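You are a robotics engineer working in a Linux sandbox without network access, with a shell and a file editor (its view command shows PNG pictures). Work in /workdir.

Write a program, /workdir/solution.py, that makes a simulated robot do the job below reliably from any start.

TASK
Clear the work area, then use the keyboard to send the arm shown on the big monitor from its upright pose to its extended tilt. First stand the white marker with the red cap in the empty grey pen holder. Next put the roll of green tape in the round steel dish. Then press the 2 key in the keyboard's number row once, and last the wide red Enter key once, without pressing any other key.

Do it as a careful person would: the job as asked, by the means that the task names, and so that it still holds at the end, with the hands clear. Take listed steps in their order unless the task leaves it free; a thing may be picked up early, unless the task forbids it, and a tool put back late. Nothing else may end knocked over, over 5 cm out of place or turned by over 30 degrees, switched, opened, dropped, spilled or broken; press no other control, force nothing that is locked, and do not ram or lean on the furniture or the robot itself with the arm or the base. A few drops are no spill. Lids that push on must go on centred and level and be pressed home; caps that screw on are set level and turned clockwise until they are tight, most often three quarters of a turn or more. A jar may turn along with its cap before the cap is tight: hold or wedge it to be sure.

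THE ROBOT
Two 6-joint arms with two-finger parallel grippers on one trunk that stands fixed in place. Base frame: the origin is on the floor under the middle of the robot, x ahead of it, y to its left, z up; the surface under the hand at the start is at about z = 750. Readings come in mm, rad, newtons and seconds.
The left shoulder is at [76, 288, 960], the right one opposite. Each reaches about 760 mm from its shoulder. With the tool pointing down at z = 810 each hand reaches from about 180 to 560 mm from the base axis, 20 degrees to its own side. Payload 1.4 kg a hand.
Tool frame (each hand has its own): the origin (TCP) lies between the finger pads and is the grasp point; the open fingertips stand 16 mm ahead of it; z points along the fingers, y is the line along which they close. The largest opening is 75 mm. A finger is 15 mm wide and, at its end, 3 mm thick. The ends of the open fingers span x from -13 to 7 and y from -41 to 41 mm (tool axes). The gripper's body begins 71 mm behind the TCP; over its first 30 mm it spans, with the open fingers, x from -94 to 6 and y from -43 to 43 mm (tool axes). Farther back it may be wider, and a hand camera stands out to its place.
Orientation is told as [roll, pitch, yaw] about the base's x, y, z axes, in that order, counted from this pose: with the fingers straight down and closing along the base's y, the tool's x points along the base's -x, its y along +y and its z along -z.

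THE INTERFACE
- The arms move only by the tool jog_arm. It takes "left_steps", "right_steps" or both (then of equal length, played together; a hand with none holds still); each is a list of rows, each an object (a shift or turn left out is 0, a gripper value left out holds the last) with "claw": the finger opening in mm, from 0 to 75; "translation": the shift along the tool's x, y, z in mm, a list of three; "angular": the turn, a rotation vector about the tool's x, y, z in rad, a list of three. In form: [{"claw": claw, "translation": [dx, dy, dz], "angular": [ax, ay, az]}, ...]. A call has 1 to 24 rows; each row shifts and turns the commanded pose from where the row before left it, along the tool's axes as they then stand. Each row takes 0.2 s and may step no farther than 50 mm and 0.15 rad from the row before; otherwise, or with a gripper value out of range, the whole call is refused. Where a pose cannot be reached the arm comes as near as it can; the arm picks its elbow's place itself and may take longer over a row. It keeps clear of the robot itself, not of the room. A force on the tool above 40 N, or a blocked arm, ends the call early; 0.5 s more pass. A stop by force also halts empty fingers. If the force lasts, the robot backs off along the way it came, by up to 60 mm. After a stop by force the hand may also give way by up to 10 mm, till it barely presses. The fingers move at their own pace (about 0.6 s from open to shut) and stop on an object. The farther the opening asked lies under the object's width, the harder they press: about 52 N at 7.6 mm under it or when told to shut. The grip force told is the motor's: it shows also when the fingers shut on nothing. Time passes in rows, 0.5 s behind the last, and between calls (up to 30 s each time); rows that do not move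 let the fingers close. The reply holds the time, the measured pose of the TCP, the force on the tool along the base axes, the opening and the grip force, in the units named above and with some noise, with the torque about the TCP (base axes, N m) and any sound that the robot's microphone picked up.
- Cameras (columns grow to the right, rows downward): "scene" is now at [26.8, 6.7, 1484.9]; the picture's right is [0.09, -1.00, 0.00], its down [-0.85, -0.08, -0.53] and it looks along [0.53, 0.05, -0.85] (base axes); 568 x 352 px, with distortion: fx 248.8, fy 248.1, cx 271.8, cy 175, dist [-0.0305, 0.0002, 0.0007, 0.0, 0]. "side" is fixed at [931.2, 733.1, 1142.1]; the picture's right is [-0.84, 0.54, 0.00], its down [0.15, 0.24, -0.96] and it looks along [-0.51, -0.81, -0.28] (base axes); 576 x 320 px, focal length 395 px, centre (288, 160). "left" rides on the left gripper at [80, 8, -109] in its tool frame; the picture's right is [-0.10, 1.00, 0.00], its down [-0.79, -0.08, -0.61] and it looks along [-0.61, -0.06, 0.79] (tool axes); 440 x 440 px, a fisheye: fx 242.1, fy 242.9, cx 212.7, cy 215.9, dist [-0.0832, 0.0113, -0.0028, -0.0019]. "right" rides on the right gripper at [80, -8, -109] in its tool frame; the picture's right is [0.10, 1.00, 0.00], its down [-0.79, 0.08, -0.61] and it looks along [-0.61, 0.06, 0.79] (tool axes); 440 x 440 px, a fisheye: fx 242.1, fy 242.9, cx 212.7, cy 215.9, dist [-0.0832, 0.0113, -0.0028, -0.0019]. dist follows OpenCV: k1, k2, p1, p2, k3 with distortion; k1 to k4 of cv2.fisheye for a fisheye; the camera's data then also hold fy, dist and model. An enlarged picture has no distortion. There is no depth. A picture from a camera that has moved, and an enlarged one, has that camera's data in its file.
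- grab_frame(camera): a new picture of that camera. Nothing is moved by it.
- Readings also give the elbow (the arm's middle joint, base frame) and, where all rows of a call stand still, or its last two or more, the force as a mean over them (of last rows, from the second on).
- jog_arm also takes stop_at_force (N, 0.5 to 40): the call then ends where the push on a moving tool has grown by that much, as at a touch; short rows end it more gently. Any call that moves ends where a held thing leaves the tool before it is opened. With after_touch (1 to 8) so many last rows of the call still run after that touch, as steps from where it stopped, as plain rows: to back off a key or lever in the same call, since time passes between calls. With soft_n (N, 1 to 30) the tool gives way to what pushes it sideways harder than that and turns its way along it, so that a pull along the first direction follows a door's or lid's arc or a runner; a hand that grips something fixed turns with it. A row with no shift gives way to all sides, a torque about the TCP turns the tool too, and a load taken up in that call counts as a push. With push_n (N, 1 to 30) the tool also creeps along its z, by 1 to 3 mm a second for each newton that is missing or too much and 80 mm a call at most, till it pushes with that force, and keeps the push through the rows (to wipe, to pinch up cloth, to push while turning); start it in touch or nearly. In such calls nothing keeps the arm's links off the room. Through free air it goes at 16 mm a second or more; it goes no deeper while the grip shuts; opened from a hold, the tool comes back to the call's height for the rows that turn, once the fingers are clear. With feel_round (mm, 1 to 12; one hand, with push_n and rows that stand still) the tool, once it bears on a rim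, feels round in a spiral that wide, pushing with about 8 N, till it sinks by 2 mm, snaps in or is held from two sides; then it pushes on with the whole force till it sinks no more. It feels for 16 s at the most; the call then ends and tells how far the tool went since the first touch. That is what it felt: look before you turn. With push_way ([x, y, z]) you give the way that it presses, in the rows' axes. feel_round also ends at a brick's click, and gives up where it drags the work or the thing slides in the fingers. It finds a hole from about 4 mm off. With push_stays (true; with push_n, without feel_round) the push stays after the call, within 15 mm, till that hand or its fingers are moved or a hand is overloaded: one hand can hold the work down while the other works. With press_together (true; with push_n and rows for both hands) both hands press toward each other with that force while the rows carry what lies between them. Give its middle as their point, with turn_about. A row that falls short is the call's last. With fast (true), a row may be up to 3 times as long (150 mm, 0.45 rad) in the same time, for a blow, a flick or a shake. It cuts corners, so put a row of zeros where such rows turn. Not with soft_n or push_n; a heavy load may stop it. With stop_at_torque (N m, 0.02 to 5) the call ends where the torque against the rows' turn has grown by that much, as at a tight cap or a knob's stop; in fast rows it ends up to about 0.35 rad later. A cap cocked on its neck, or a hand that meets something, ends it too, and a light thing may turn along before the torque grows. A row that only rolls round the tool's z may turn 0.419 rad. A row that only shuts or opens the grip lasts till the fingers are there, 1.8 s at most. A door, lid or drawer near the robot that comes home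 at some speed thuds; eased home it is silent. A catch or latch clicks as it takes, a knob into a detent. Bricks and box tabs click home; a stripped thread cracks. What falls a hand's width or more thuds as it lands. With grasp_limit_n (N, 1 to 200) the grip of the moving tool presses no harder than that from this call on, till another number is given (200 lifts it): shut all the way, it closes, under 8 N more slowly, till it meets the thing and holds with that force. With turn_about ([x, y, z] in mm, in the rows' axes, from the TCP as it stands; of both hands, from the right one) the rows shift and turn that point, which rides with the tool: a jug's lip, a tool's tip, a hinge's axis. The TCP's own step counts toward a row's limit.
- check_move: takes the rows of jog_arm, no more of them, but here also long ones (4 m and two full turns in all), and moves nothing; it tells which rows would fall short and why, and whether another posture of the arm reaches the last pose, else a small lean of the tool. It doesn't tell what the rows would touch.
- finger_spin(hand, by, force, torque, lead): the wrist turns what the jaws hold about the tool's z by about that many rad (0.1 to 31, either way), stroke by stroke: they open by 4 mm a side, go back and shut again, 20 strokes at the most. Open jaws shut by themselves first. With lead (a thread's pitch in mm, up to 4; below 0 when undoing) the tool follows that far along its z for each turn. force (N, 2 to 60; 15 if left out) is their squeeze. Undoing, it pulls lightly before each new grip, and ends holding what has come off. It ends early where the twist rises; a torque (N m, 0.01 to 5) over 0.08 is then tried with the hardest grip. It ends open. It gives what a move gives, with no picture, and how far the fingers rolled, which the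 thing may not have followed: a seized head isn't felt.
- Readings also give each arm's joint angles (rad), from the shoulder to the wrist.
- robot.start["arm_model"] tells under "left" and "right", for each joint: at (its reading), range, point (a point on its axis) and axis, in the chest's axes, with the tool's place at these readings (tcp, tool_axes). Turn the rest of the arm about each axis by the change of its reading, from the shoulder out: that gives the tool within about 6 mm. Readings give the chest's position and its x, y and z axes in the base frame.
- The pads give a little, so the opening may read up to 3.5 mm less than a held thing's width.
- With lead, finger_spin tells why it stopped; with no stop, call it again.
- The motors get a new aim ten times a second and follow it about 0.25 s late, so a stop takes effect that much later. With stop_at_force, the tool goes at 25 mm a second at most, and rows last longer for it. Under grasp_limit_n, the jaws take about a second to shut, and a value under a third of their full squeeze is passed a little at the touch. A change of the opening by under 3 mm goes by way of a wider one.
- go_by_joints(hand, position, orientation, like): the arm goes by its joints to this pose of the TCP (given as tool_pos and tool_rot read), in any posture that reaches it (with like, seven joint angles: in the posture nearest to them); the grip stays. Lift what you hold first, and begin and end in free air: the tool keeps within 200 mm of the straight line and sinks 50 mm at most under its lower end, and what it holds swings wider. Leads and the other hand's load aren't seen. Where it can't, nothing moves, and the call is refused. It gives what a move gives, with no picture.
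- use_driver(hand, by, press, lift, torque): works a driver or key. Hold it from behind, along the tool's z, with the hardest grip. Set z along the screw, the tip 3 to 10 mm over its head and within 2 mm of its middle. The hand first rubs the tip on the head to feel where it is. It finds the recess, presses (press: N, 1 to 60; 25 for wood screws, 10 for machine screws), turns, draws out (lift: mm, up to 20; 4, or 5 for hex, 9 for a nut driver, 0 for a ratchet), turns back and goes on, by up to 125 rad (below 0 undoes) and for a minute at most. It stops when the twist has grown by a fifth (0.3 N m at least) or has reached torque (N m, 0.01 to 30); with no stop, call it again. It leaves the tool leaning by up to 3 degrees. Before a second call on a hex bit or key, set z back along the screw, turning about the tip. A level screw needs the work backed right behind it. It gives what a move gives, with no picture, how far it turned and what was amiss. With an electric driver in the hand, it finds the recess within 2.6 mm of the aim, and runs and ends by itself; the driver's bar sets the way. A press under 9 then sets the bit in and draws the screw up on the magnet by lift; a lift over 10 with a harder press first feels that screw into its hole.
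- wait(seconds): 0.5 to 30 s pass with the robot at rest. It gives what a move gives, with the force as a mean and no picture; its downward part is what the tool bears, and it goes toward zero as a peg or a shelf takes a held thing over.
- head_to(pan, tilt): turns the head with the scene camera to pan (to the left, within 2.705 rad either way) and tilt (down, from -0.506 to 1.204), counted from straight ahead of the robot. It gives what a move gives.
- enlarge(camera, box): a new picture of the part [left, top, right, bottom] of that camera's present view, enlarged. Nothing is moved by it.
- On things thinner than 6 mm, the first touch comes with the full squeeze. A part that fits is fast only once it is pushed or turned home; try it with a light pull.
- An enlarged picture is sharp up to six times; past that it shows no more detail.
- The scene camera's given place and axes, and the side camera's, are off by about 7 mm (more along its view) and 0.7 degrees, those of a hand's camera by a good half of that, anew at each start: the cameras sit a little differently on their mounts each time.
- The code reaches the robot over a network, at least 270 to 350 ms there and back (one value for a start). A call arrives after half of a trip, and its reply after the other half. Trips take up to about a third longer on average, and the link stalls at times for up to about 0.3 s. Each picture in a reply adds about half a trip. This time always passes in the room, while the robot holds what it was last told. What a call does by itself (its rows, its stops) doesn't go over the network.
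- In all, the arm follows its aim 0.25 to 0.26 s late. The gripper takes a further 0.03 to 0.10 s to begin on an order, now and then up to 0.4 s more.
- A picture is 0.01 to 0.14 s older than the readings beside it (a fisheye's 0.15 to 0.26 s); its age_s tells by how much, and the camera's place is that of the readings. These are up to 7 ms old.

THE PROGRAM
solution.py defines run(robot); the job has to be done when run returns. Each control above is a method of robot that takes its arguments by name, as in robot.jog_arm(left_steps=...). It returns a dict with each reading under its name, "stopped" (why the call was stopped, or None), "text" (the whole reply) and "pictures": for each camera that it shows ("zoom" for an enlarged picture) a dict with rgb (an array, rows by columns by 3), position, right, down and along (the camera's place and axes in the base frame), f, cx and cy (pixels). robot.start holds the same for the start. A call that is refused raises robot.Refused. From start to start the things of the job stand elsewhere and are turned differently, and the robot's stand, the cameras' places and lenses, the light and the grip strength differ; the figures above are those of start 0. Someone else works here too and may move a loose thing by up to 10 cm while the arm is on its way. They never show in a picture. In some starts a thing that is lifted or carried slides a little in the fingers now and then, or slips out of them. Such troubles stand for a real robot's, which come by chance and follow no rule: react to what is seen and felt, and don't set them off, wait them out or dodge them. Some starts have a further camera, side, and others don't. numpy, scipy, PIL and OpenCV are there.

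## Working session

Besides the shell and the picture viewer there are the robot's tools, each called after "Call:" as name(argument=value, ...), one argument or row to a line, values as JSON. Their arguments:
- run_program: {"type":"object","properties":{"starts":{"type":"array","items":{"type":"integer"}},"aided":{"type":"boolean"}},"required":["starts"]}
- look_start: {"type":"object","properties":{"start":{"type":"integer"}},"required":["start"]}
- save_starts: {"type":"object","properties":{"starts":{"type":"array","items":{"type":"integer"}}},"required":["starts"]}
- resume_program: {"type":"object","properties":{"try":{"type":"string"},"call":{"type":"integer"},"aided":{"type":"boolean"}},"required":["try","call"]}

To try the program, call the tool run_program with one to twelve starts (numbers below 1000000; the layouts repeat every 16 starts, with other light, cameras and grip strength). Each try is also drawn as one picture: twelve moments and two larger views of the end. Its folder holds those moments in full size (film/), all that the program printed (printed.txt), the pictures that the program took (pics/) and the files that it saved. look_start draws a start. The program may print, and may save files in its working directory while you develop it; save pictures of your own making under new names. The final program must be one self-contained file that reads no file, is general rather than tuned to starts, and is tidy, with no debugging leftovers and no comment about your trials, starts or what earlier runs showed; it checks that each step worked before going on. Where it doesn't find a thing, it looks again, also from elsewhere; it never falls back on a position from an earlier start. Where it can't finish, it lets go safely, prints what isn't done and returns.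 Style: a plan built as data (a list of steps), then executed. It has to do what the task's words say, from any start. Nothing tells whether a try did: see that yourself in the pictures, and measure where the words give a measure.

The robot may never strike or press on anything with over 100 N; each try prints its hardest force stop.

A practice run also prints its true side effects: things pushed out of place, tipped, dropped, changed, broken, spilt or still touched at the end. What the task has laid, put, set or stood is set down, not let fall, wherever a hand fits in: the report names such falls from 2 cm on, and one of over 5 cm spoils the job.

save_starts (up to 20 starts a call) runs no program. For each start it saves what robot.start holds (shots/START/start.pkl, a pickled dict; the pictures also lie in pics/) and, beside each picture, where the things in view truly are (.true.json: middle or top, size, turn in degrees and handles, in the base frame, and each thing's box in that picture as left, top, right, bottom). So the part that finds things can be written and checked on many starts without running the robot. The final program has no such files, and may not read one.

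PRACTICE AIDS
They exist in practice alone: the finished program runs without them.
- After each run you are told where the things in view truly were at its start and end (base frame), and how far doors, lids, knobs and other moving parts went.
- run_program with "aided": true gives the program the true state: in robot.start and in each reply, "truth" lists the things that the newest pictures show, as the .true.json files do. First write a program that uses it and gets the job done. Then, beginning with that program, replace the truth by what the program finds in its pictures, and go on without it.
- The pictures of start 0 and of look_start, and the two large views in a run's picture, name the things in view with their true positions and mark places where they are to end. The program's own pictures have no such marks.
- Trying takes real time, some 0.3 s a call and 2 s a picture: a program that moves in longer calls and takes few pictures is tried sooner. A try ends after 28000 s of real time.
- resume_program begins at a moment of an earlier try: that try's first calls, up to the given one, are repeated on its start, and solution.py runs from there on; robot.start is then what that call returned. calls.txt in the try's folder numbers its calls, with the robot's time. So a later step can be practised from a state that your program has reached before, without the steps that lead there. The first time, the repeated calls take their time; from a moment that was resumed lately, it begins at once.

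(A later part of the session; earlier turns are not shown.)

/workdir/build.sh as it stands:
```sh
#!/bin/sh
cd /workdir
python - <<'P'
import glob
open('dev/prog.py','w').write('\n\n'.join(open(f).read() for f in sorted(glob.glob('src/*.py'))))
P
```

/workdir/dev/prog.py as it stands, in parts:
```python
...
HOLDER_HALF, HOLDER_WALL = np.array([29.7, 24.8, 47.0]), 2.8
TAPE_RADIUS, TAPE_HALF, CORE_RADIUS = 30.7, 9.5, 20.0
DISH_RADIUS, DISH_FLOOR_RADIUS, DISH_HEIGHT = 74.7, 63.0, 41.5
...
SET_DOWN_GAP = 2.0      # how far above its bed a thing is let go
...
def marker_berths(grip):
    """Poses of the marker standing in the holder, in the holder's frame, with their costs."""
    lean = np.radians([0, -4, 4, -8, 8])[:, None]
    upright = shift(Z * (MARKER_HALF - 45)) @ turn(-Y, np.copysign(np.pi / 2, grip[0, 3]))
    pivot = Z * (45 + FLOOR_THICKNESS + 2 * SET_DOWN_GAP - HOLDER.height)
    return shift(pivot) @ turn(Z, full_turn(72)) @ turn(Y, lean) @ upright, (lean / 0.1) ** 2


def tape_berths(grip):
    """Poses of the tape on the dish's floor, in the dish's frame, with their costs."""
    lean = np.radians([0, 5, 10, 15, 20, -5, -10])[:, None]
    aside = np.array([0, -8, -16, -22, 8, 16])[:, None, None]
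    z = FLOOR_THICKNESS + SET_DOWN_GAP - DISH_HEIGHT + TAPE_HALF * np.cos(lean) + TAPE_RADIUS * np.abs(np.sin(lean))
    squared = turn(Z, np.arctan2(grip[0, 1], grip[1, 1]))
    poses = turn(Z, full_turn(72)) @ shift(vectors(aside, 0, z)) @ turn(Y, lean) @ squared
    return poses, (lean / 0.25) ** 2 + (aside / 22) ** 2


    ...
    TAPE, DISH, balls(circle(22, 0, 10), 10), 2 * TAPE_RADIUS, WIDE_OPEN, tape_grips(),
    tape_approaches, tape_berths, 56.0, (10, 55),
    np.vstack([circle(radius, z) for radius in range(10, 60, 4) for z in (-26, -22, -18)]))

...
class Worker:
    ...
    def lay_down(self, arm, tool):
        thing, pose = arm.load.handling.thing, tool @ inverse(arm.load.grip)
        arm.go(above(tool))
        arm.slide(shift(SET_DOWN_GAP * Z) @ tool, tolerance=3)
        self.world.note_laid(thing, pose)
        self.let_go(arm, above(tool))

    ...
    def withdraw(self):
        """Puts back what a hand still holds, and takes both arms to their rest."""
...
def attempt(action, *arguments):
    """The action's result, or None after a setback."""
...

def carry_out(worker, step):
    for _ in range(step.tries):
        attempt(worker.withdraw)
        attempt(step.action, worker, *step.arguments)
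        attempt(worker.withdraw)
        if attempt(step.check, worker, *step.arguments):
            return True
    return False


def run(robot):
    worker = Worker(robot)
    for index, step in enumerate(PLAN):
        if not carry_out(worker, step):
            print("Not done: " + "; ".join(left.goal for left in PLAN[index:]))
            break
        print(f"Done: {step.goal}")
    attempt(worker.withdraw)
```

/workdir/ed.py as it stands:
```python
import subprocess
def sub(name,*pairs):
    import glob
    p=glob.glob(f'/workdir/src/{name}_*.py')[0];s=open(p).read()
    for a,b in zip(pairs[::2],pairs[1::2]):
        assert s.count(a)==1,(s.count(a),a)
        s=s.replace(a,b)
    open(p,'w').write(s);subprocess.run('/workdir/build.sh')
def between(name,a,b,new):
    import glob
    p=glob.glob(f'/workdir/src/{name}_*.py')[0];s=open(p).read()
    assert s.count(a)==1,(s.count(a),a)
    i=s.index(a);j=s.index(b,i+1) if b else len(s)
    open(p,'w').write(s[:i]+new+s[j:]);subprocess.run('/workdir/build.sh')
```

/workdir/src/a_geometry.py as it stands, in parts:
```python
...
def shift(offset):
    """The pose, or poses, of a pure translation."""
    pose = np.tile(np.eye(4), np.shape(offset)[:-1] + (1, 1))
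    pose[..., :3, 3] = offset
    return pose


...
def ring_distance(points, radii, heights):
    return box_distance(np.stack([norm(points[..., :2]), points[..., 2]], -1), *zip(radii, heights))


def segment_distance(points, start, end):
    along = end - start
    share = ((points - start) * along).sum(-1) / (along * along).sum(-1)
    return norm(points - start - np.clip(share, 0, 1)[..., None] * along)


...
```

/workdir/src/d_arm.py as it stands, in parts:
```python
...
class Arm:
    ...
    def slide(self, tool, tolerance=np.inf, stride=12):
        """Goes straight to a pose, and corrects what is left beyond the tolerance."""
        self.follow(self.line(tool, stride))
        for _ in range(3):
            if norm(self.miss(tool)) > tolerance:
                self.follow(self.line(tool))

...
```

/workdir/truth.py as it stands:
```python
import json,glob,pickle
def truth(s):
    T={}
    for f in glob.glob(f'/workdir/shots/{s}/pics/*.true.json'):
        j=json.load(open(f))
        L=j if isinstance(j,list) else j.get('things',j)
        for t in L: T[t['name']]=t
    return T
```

View /workdir/pics/m.png

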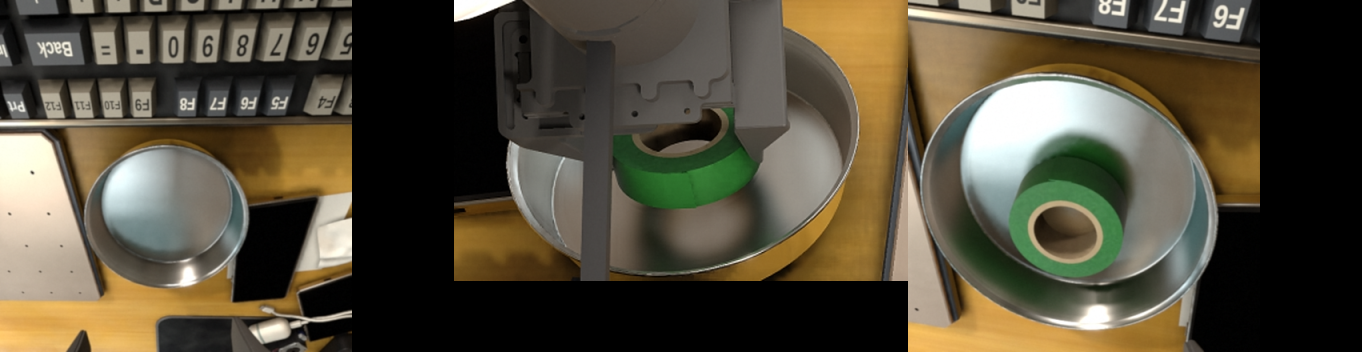

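```bash
cd /workdir; sed -n 95,375p src/b_vision.py
```

```text
    values = cv2.remap(image, where, None, cv2.INTER_LINEAR, borderMode=cv2.BORDER_REPLICATE)
    return values.reshape(pixels.shape[:-1] + image.shape[2:])


def peak_offset(before, peak, after):
    """Where a parabola through three equally spaced values has its top."""
    return np.clip(0.5 * (before - after) / (before + after - 2 * peak - 1e-9), -0.5, 0.5)


def find_spots(view, colour, z, rings, around, radius, count):
    """Points at height z where a colour fills the ring rings[:2] but not rings[2:], best first."""
    cell = 3.0
    steps = np.arange(-radius - rings[3], radius + rings[3], cell)
    plane = vectors(around[0] + steps[:, None], around[1] + steps, z)
    chart = view.sample(colour(view.logs) * view.clear, plane)
    span = np.arange(-(rings[3] // cell), rings[3] // cell + 1) * cell
    distance = np.hypot(span[:, None], span)
    inner, outer = ((low <= distance) & (distance <= high) for low, high in (rings[:2], rings[2:]))
    score = cv2.filter2D(chart, -1, inner / inner.sum() - outer / outer.sum())
    score[np.hypot(steps[:, None], steps) > radius] = 0
    spots = []
    while len(spots) < count and score.max() > 0.15:
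        row, column = np.unravel_index(score.argmax(), score.shape)
        spots.append(plane[row, column])
        cv2.circle(score, (int(column), int(row)), int(35 / cell), 0, -1)
    return spots


# ---------------------------------------------------------------- the loose things

MARKER_HALF, MARKER_RADIUS, CAP_FROM, PLUG_TO = 67.5, 8.7, 22.0, -58.3
MARKER_PROFILE = [(-67.5, 7.6), (-66.5, 8.2), (64.5, 9.0), (67.5, 7.4)]  # x and radius
HOLDER_HALF, HOLDER_WALL = np.array([29.7, 24.8, 47.0]), 2.8
TAPE_RADIUS, TAPE_HALF, CORE_RADIUS = 30.7, 9.5, 20.0
DISH_RADIUS, DISH_FLOOR_RADIUS, DISH_HEIGHT = 74.7, 63.0, 41.5
FLOOR_THICKNESS = 3.0


def silhouette(corners, eye):
    """The closed line that bounds a convex body around the origin as seen from the eye."""
    ahead = unit(-eye)
    across = np.linalg.svd(ahead[None])[2][1:]
    flat = (corners - eye) @ across.T / ((corners - eye) @ ahead)[:, None]
    return closed(corners[cv2.convexHull(flat.astype(np.float32), returnPoints=False).ravel()])


def closed(line):
    return np.vstack([line, line[:1]])


def border(eye, line, inside, colour, spacing=3.0):
    """A colour border in samples that the eye sees evenly spaced.

    Each holds its place, a place farther along, a point on the inner side and the colour there.
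    """
    run = np.r_[0, np.cumsum(norm(np.diff(unit(line - eye), axis=0)))] * norm(eye)
    marks = np.arange(spacing / 2, run[-1] - 0.3, spacing)
    places = [np.transpose([np.interp(marks + step, run, part) for part in line.T]) for step in (0, 0.3)]
    return np.stack(np.broadcast_arrays(*places, inside, colour), 1)


def rounded_box(half, radius, z):
    arc = carry(turn(Z, np.pi / 16), circle(radius, z, 16))
    return arc + np.sign(arc) * [half[0] - radius, half[1] - radius, 0]


def marker_borders(eye):
    body = np.vstack([circle(radius, x, 16)[:, ::-1] for x, radius in MARKER_PROFILE])
    outline = border(eye, silhouette(body, eye), ORIGIN, RED, 2.5)
    outline[(PLUG_TO < outline[:, 0, 0]) & (outline[:, 0, 0] < CAP_FROM), 3] = GREY
    facing = np.arctan2(eye[2], eye[1]) + np.linspace(-0.9, 0.9, 7)
    arc = MARKER_RADIUS * vectors(0, np.cos(facing), np.sin(facing))
    seams = [border(eye, arc + X * x, X * np.sign(x) * 150, RED, 1.5)
             for x in (CAP_FROM, PLUG_TO) if norm(eye[1:]) > 1.5 * MARKER_RADIUS]
    return np.concatenate([outline, *seams])


def holder_borders(eye):
    top = HOLDER_HALF[2]
    body = np.vstack([rounded_box(HOLDER_HALF, 6, z) for z in (top, -top)])
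    outline = border(eye, silhouette(body, eye), ORIGIN, GREY, 4)
    mouth = border(eye, closed(rounded_box(HOLDER_HALF - HOLDER_WALL, 3.5, top)), Z * top, DARK, 4)
    return np.concatenate([outline[outline[:, 0, 2] > -30], mouth])  # its foot mirrors the desk


def tape_borders(eye):
    body = np.vstack([circle(TAPE_RADIUS, z) for z in (TAPE_HALF, -TAPE_HALF)])
    cores = [border(eye, closed(circle(CORE_RADIUS, z)), Z * z, -GREEN)
             for z in (TAPE_HALF, -TAPE_HALF) if eye[2] / z > 2]
    return np.concatenate([border(eye, silhouette(body, eye), ORIGIN, GREEN), *cores])


def dish_borders(eye):
    return border(eye, closed(circle(DISH_RADIUS, 0, 72)), ORIGIN, GREY, 5)


def finger_borders(eye, opening):
    """The outlines of the two fingertips, in the tool's frame."""
    tip = np.vstack([grid([7, -7], [-2, 1], 16), grid([7, -22], [-2, 5], -6)])
    outlines = []
    for sign in (1, -1):
        middle = Y * sign * (opening / 2 + 2)
        outline = border(eye, silhouette(tip * [1, sign, 1], eye - middle) + middle, middle, DARK + GREY, 0.7)
        outlines.append(outline[outline[:, 0, 2] > -4])
    return np.concatenate(outlines)


def marker_distance(points):
    end = X * (MARKER_HALF - MARKER_RADIUS)
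    return segment_distance(points, -end, end) - MARKER_RADIUS


def holder_distance(points):
    return box_distance(points, -HOLDER_HALF, HOLDER_HALF)


def tape_distance(points):
    return ring_distance(points, (CORE_RADIUS, TAPE_RADIUS), (-TAPE_HALF, TAPE_HALF))


def dish_distance(points):
    profile = np.stack([norm(points[..., :2]), points[..., 2]], -1)
    return segment_distance(profile, np.array([DISH_FLOOR_RADIUS + 2, -DISH_HEIGHT]), np.array([DISH_RADIUS - 2, -2])) - 2.5


@dataclass(frozen=True, eq=False)
class Thing:
    """What a loose thing looks like. Its origin is its middle; the dish's lies in its rim."""
    name: str
    height: float       # of the origin over the surface that it rests on
    distance: Callable  # from points in its own frame to its surface
    borders: Callable   # its colour borders, given the eye in its own frame
    colour: Callable    # the colour by which it is spotted ...
    spot: tuple         # ... at this point of it ...
    rings: tuple        # ... with these radii for find_spots
    headings: tuple     # the turns from which its outline is fitted
    size: float         # the radius of a ball that holds it
    least_match: float  # the share of its borders that must be seen
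    footing: float = 0.7  # how far from the desk's top the surface under it may well lie


MARKER = Thing("marker", MARKER_RADIUS, marker_distance, marker_borders, is_red, (45, 0, 0), (0, 11, 27, 36),
               tuple(full_turn(24)), 70, 0.62)
HOLDER = Thing("pen holder", HOLDER_HALF[2], holder_distance, holder_borders, is_grey, (0, 0, 8), (0, 34, 52, 66),
               tuple(full_turn(6) / 2), 62, 0.6)
TAPE = Thing("tape", TAPE_HALF, tape_distance, tape_borders, is_green, (0, 0, 4), (19, 32, 40, 48),
             (0,), 35, 0.6, footing=25)
DISH = Thing("dish", DISH_HEIGHT, dish_distance, dish_borders, is_grey, (0, 0, 0), (58, 72, 76, 84),
             (0,), 78, 0.5)
THINGS = MARKER, HOLDER, TAPE, DISH


def trace_borders(view, borders, pose, reach):
    """Seeks each border of a thing within reach pixels of where the pose puts it.

    Gives the visible samples with their normals in the picture, where along these the
    border was seen and how clearly, and the share of the samples that is visible.
    """
    samples = borders(carry(inverse(pose), view.eye))
    here, onward, inside = np.swapaxes(view.pixels(carry(pose, samples[:, :3])), 0, 1)
    normals = unit(onward - here)[:, ::-1] * [1, -1]
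    normals *= np.sign(((here - inside) * normals).sum(1))[:, None]
    steps = np.arange(-reach - 2.5, reach + 3)
    lines = here[:, None] + steps[:, None] * normals[:, None]
    clear = read_pixels(view.clear, lines) > 0.99
    clear = clear[:, :-3] & clear[:, 3:]
    logs = read_pixels(view.logs, lines)
    change = logs[:, :-3] - logs[:, 3:]
    contrast = ((change * samples[:, None, 3]).sum(2) + 0.1 * norm(change)) * clear
    offsets = np.arange(-reach, reach + 1)
    best = (contrast[:, 1:-1] * (1 - 0.3 * (offsets / reach) ** 2)).argmax(1)
    before, peak, after = (contrast[np.arange(len(best)), best + i] for i in range(3))
    seen_at = (here * normals).sum(1) + offsets[best] + peak_offset(before, peak, after)
    shown = clear[:, reach + 1]
    return samples[shown, 0], normals[shown], seen_at[shown], ramp(peak[shown], 0.06, 0.16), shown.mean()


class Fit(NamedTuple):
    pose: np.ndarray
    match: float = 0.0    # the share of the visible border samples that agree with the pose
    support: float = 0.0  # how many more of them agree than disagree


def fit_outline(view, borders, start, frame, slack, reaches=(12, 8, 5, 3, 3), least_shown=0.45):
    """Moves a thing by a nudge in the frame, of about slack, till its borders fit the picture."""
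    def posed(x):
        return frame @ nudge(x * slack) @ inverse(frame) @ start

    scale = view.scale(start[:3, 3])
    x = np.zeros(6)
    for reach in reaches:
        reach = max(4, round(reach * scale))
        points, normals, seen_at, clarity, shown = trace_borders(view, borders, posed(x), reach)
        if shown < least_shown:
            return Fit(start)
        trials = x + 0.01 * np.eye(7, 6, -1)
        drawn_at = (view.pixels(carry(posed(trials), points)) * normals).sum(-1)
        slopes = (drawn_at[1:] - drawn_at[0]).T / 0.01
        target = seen_at - drawn_at[0] + slopes @ x
        for tolerance in reach * np.array([1, 0.5, 0.3, 0.2]):
            weighted = slopes.T * clarity / (1 + ((target - slopes @ x) / tolerance) ** 2) ** 2
            x = np.linalg.solve(weighted @ slopes + np.eye(6) * (reach / 2) ** 2, weighted @ target)
    if np.abs(x).max() > 4:
        return Fit(start)
    agreement = clarity * (np.abs(target - slopes @ x) < max(1.3, scale))
    return Fit(posed(x), agreement.mean(), np.sum(2 * agreement - 1))


def find_resting(view, thing, around, radius, surface_z):
    """The pose of a thing that rests within radius of a point, or None."""
    slack = np.array([20, 20, 12, 0, 0, 0.3 if len(thing.headings) > 1 else 0])
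    z = surface_z + thing.height
    best = Fit(None, thing.least_match)
    for spot in find_spots(view, thing.colour, z + thing.spot[2], thing.rings, around, radius, 4):
        starts = shift(spot) @ turn(Z, thing.headings) @ shift(np.negative(thing.spot))
        rough = [fit_outline(view, thing.borders, start, start, slack, (16, 10, 6)) for start in starts]
        for start, _, _ in sorted(rough, key=lambda fit: -fit.match)[:3]:
            fit = fit_outline(view, thing.borders, start, start, slack)
            if fit.match > best.match and abs(fit.pose[2, 3] - z) < 45:
                best = fit
        if best.match > thing.least_match + 0.2:
            break
    return best.pose


# ---------------------------------------------------------------- the keyboard

# The keyboard's frame lies on the floor under the 2 key, x along the rows, y to the back.
KEY_PITCH = 19.0
KEYBOARD_BOX = (-64, -116, -90), (316, 43, 0)  # heights are counted from the keys' tops
CHART_CORNER, CHART_SIZE = np.array([-70, 50]), np.array([390, 150])
BEIGE, SLATE, SCARLET = (160, 150, 135), (75, 75, 80), (235, 75, 55)


def key_run(colour, legends, width=1.0):
    return [(legend.strip("_"), width, colour) for legend in legends.split()]


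def key_gap(width):
    return [("", width, None)]


KEY_ROWS = [
    (-76, 785.0, key_run(SLATE, "Ctrl Fn Alt", 1.25) + key_run(BEIGE, "_", 6.25)
     + key_run(SLATE, "Alt Sys Menu Ctrl", 1.25) + key_gap(0.25) + key_run(SLATE, "Left Down Right")),
    (-57, 785.8, key_run(SLATE, "Shift", 2.25) + key_run(BEIGE, "Z X C V B N M _ _ _")
     + key_run(SLATE, "Shift", 2.75) + key_gap(1.25) + key_run(SLATE, "Up")),
    (-38, 787.0, key_run(SLATE, "Caps", 1.75) + key_run(BEIGE, "A S D F G H J K L _ _")
     + key_run(SCARLET, "Enter", 2.25)),
    (-19, 788.8, key_run(SLATE, "Tab", 1.5) + key_run(BEIGE, "Q W E R T Y U I O P _ _")
     + key_run(SLATE, "_", 1.5) + key_gap(0.25) + key_run(SLATE, "Del End PgDn")),
    (0, 790.8, key_run(BEIGE, "_ 1 2 3 4 5 6 7 8 9 0 _ _") + key_run(SLATE, "Back", 2)
     + key_gap(0.25) + key_run(SLATE, "Ins Home PgUp")),
    (24.7, 792.8, key_run(SCARLET, "Esc") + key_gap(1) + key_run(BEIGE, "F1 F2 F3 F4") + key_gap(0.5)
     + key_run(SLATE, "F5 F6 F7 F8") + key_gap(0.5) + key_run(BEIGE, "F9 F10 F11 F12")
     + key_gap(0.25) + key_run(SLATE, "Prt Scr Pause")),
]


def list_keys():
    """Yields each key's legend, the middle of its top, its width and its colour."""
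    for y, z, row in KEY_ROWS:
        left = -2.5
        for legend, width, colour in row:
            if colour:
                yield legend, np.array([(left + width / 2) * KEY_PITCH, y, z]), width * KEY_PITCH, colour
            left += width


KEY_TOPS = {legend: top for legend, top, _, _ in list_keys()}
LETTER_KEYS = np.array([top for legend, top, _, _ in list_keys() if len(legend) == 1])
LEGIBLE_KEYS = np.array([top for legend, top, width, _ in list_keys() if 0 < len(legend) <= width / 5.5])


def on_keys(x, y):
    return vectors(x, y, np.interp(y, [row[0] for row in KEY_ROWS], [row[1] for row in KEY_ROWS]))


def legible_letters(cameras):
    """How many letters appear large to a hand's camera, for its poses in the keyboard's frame."""
    toward = cameras[..., None, :3, 3] - LETTER_KEYS
```

```bash
cd /workdir; cp -r src /tmp/src_009; python - <<'E'
from ed import *
sub('b',"""DISH_RADIUS, DISH_FLOOR_RADIUS, DISH_HEIGHT = 74.7, 63.0, 41.5
FLOOR_THICKNESS = 3.0
""","""DISH_RADIUS, DISH_FOOT_RADIUS, DISH_HEIGHT, DISH_DEPTH = 74.7, 65.0, 41.5, 28.0
""",
"""    return segment_distance(profile, np.array([DISH_FLOOR_RADIUS + 2, -DISH_HEIGHT]), np.array([DISH_RADIUS - 2, -2])) - 2.5
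""","""    wall = segment_distance(profile, np.array([DISH_FOOT_RADIUS, -DISH_HEIGHT]), np.array([DISH_RADIUS - 2, -2])) - 2.5
    return np.minimum(wall, ring_distance(points, (-DISH_FOOT_RADIUS, DISH_FOOT_RADIUS), (-DISH_HEIGHT, -DISH_DEPTH)))
""")
sub('f',"45 + FLOOR_THICKNESS + 2","45 + HOLDER_WALL + 2",
"z = FLOOR_THICKNESS + SET_DOWN_GAP - DISH_HEIGHT + TAPE_HALF","z = SET_DOWN_GAP - DISH_DEPTH + TAPE_HALF",
"for z in (-26, -22, -18)","for z in (-18, -14, -10)",
"tape_berths, 56.0,","tape_berths, 48.0,",
"        arm.slide(shift(SET_DOWN_GAP * Z) @ tool, tolerance=3)","        attempt(arm.slide, shift(SET_DOWN_GAP * Z) @ tool, 3)",
'''def carry_out(worker, step):
    for _ in range(step.tries):
        attempt(worker.withdraw)
        attempt(step.action, worker, *step.arguments)
        attempt(worker.withdraw)
        if attempt(step.check, worker, *step.arguments):
            return True
    return False
''','''def try_step(worker, step):
    """Makes one try at a step, from and to empty hands at rest; tells whether its goal is met."""
    worker.withdraw()
    attempt(step.action, worker, *step.arguments)
    worker.withdraw()
    return step.check(worker, *step.arguments)
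''',"if not carry_out(worker, step):","if not any(attempt(try_step, worker, step) for _ in range(step.tries)):")
E
cat dev/t_reach.py; time python dev/t_reach.py 2>&1 | tail -20 | cut -c1-200
```

```text
import sys,pickle,time
sys.path.insert(0,'/workdir')
from prog import *
import prog
from truth import truth
np.set_printoptions(precision=2,suppress=True,linewidth=170)
class Fake:
    class Refused(Exception): pass
    def __init__(s,n): s.start=pickle.load(open(f'/workdir/shots/{n}/start.pkl','rb'))
NAMES={MARKER:'marker pen',HOLDER:'pen holder',TAPE:'insulating tape',DISH:'steel parts dish'}
def kbpose(T):
    P=[];Q=[]
    for n,t in T.items():
        w=n.split()
        leg={'two key':'2','enter key':'Enter','left arrow key':'Left','menu key':'Menu'}.get(n) or (w[1].upper() if w[0]=='letter' else None)
        if leg: P.append(KEY_TOPS[leg][:2]);Q.append(t['handles'][0][:2])
    if len(P)<2: return None
    P=np.array(P)@[1,1j];Q=np.array(Q)@[1,1j];a=np.angle(((Q-Q.mean())*np.conj(P-P.mean())).sum());o=Q.mean()-P.mean()*np.exp(1j*a)
    return np.array([o.real,o.imag,a])
def setup(n):
    w=Worker(Fake(n));T=truth(n);W=w.world;k=kbpose(T)
    W.belief.estimate[0][W.belief.slots['keyboard']]=k;W.keyboard_known=True
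    for th,nm in NAMES.items():
        if nm in T: t=T[nm];p=np.array([*t['centre'][:2],t['foot_top_z'][0]+th.height]);y=np.radians(t['yaw'])
        else:
            p=carry(W.keyboard(),{TAPE:[393,126,775.5],DISH:[156,125,791.5]}[th]);y=0;print('guess',th.name)
        W.belief.estimate[0][W.belief.slots[th]]=p;W.headings[th]=y
    return w
if __name__=='__main__':
  for n in range(16):
    w=setup(n);W=w.world
    for h in (MARKER_IN_HOLDER,TAPE_IN_DISH):
        t=time.time()
        now=W.pose(h.thing)[None]
        tk=np.array([w.resting_costs(a,h,now)[:,0] for a in w.arms]);pt=np.array([w.berth_costs(a,h) for a in w.arms])
        c=tk+pt;i,g=np.unravel_index(c.argmin(),c.shape);G=h.grips[g][0];a=w.arms[i]
        s=f"{n} {h.thing.name[:4]} {a.side[0]} n={np.isfinite(c).sum()} {tk[i,g]:.1f}+{pt[i,g]:.1f} "
        if np.isfinite(c.min()):
            s+=f"end {carry(G,PINCH)[0]:.0f} face {-np.sign(G[0,0]):.0f} tilt {np.degrees(np.arcsin(-G[2,0])):.0f} {a.solve(resting_stances(a,h,G,now)[0][0])} {a.solve(w.berth(a,h,G)[0])}"
        else: s+=f"{tk.min(1)} {pt.min(1)}"
        print(s,f"{time.time()-t:.1f}s")
        del W.headings[h.thing];W.holder_filled=True
6 mark r n=3 4.6+2.0 end -44 face 1 tilt 38 [0.12 1.1  1.09 0.3  0.16 0.21] [-0.37  0.83  1.49  0.73 -0.9   1.69] 1.3s
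6 tape l n=9 0.2+1.1 end 0 face 1 tilt 38 [-0.38  1.11  1.    0.37  0.04  0.05] [-0.28  0.56  1.95  0.33 -0.5  -0.99] 5.8s
7 mark r n=9 1.3+0.3 end 44 face -1 tilt 30 [-0.14  0.54  2.1   0.01  0.19  0.34] [-0.4   0.63  1.99  0.8  -1.02  1.24] 2.2s
7 tape l n=3 1.0+1.7 end -4 face 1 tilt 48 [-0.72  1.32  0.67  0.39 -0.4  -0.39] [-0.09  1.06  1.15  0.49  0.73  0.94] 2.0s
8 mark r n=18 0.3+1.0 end 44 face 1 tilt -16 [ 0.24  1.09  1.1   1.18  0.17 -0.63] [ 0.1   0.17  2.58 -0.31 -1.2  -0.84] 2.5s
8 tape l n=4 0.6+1.5 end -4 face 1 tilt 43 [-0.52  1.28  0.71  0.43 -0.23 -0.25] [-0.11  1.03  1.1   0.44 -0.06 -0.1 ] 1.4s
9 mark r n=18 0.0+1.5 end -44 face 1 tilt 30 [0.15 0.81 1.57 0.63 0.51 1.28] [-0.25  0.56  2.14  0.72 -1.03  1.26] 2.5s
9 tape l n=4 0.6+1.5 end -4 face 1 tilt 43 [-0.52  1.28  0.71  0.43 -0.23 -0.25] [-0.11  1.03  1.1   0.44 -0.06 -0.1 ] 1.4s
10 mark r n=10 0.0+2.2 end -44 face 1 tilt 30 [-1.2   0.46  2.2   0.29  0.49  1.18] [-0.98  0.54  2.26  1.    0.89 -0.8 ] 1.4s
10 tape r n=10 0.0+0.3 end 0 face 1 tilt 27 [-0.62  0.62  1.85  0.2  -0.01 -0.01] [-0.17  0.93  1.28  0.46  0.    0.  ] 2.8s
11 mark r n=7 0.1+1.8 end 44 face 1 tilt -8 [-0.21  1.    1.22  1.05 -0.03  0.21] [-0.35  0.24  2.62 -0.57 -1.25 -0.7 ] 1.9s
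11 tape l n=3 1.1+3.4 end -4 face 1 tilt 52 [-0.61  1.3   0.77  0.22 -0.34 -0.28] [-0.05  1.3   0.76  0.26  0.44  0.37] 0.4s
12 mark r n=10 0.0+1.3 end -44 face -1 tilt -24 [-0.09  0.86  1.62  0.71 -0.42  1.46] [ 0.3   0.32  2.31 -0.37 -0.87 -0.56] 2.7s
12 tape l n=6 0.1+0.9 end 0 face 1 tilt 38 [-0.54  1.11  1.    0.38 -0.17 -0.22] [-0.14  0.86  1.45  0.27 -0.12 -0.19] 2.8s
13 mark r n=19 0.7+1.5 end -44 face 1 tilt 30 [0.51 0.68 1.81 0.35 0.43 0.93] [-0.03  0.59  2.08  0.73 -1.03  1.28] 2.8s
13 tape l n=4 0.3+2.2 end -4 face 1 tilt 48 [-0.54  1.21  0.9   0.25 -0.33 -0.31] [-0.09  1.08  1.04  0.36 -0.06 -0.08] 1.1s
14 mark r n=18 0.1+0.1 end 44 face 1 tilt -16 [-0.34  0.9   1.47  0.99 -0.18  0.69] [-0.24  0.47  2.31 -0.79 -0.81 -0.31] 2.3s
14 tape l n=3 1.1+2.5 end -4 face 1 tilt 52 [-0.61  1.3   0.77  0.22 -0.34 -0.28] [-0.22  1.02  1.15  0.36 -0.19 -0.25] 1.4s
15 mark r n=10 0.0+1.5 end -44 face 1 tilt 30 [-0.1   0.5   2.16 -0.01  0.2   0.36] [-0.04  0.66  1.94  0.82 -1.02  1.25] 2.6s
15 tape l n=3 1.1+2.5 end -4 face 1 tilt 52 [-0.61  1.3   0.77  0.22 -0.34 -0.28] [-0.21  1.01  1.17  0.33 -0.13 -0.17] 1.4s
real	1m6.373s
user	1m5.838s
sys	0m0.601s
```

```bash
cd /workdir; printf "import sys; sys.path.insert(0,'/workdir/dev')\nfrom harness import run\n" > solution.py; df -h /workdir | tail -1; du -sh runs; nproc
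```

```text
/dev/vda        252G  3.6G   78G   5% /
1.9G	runs
2
```

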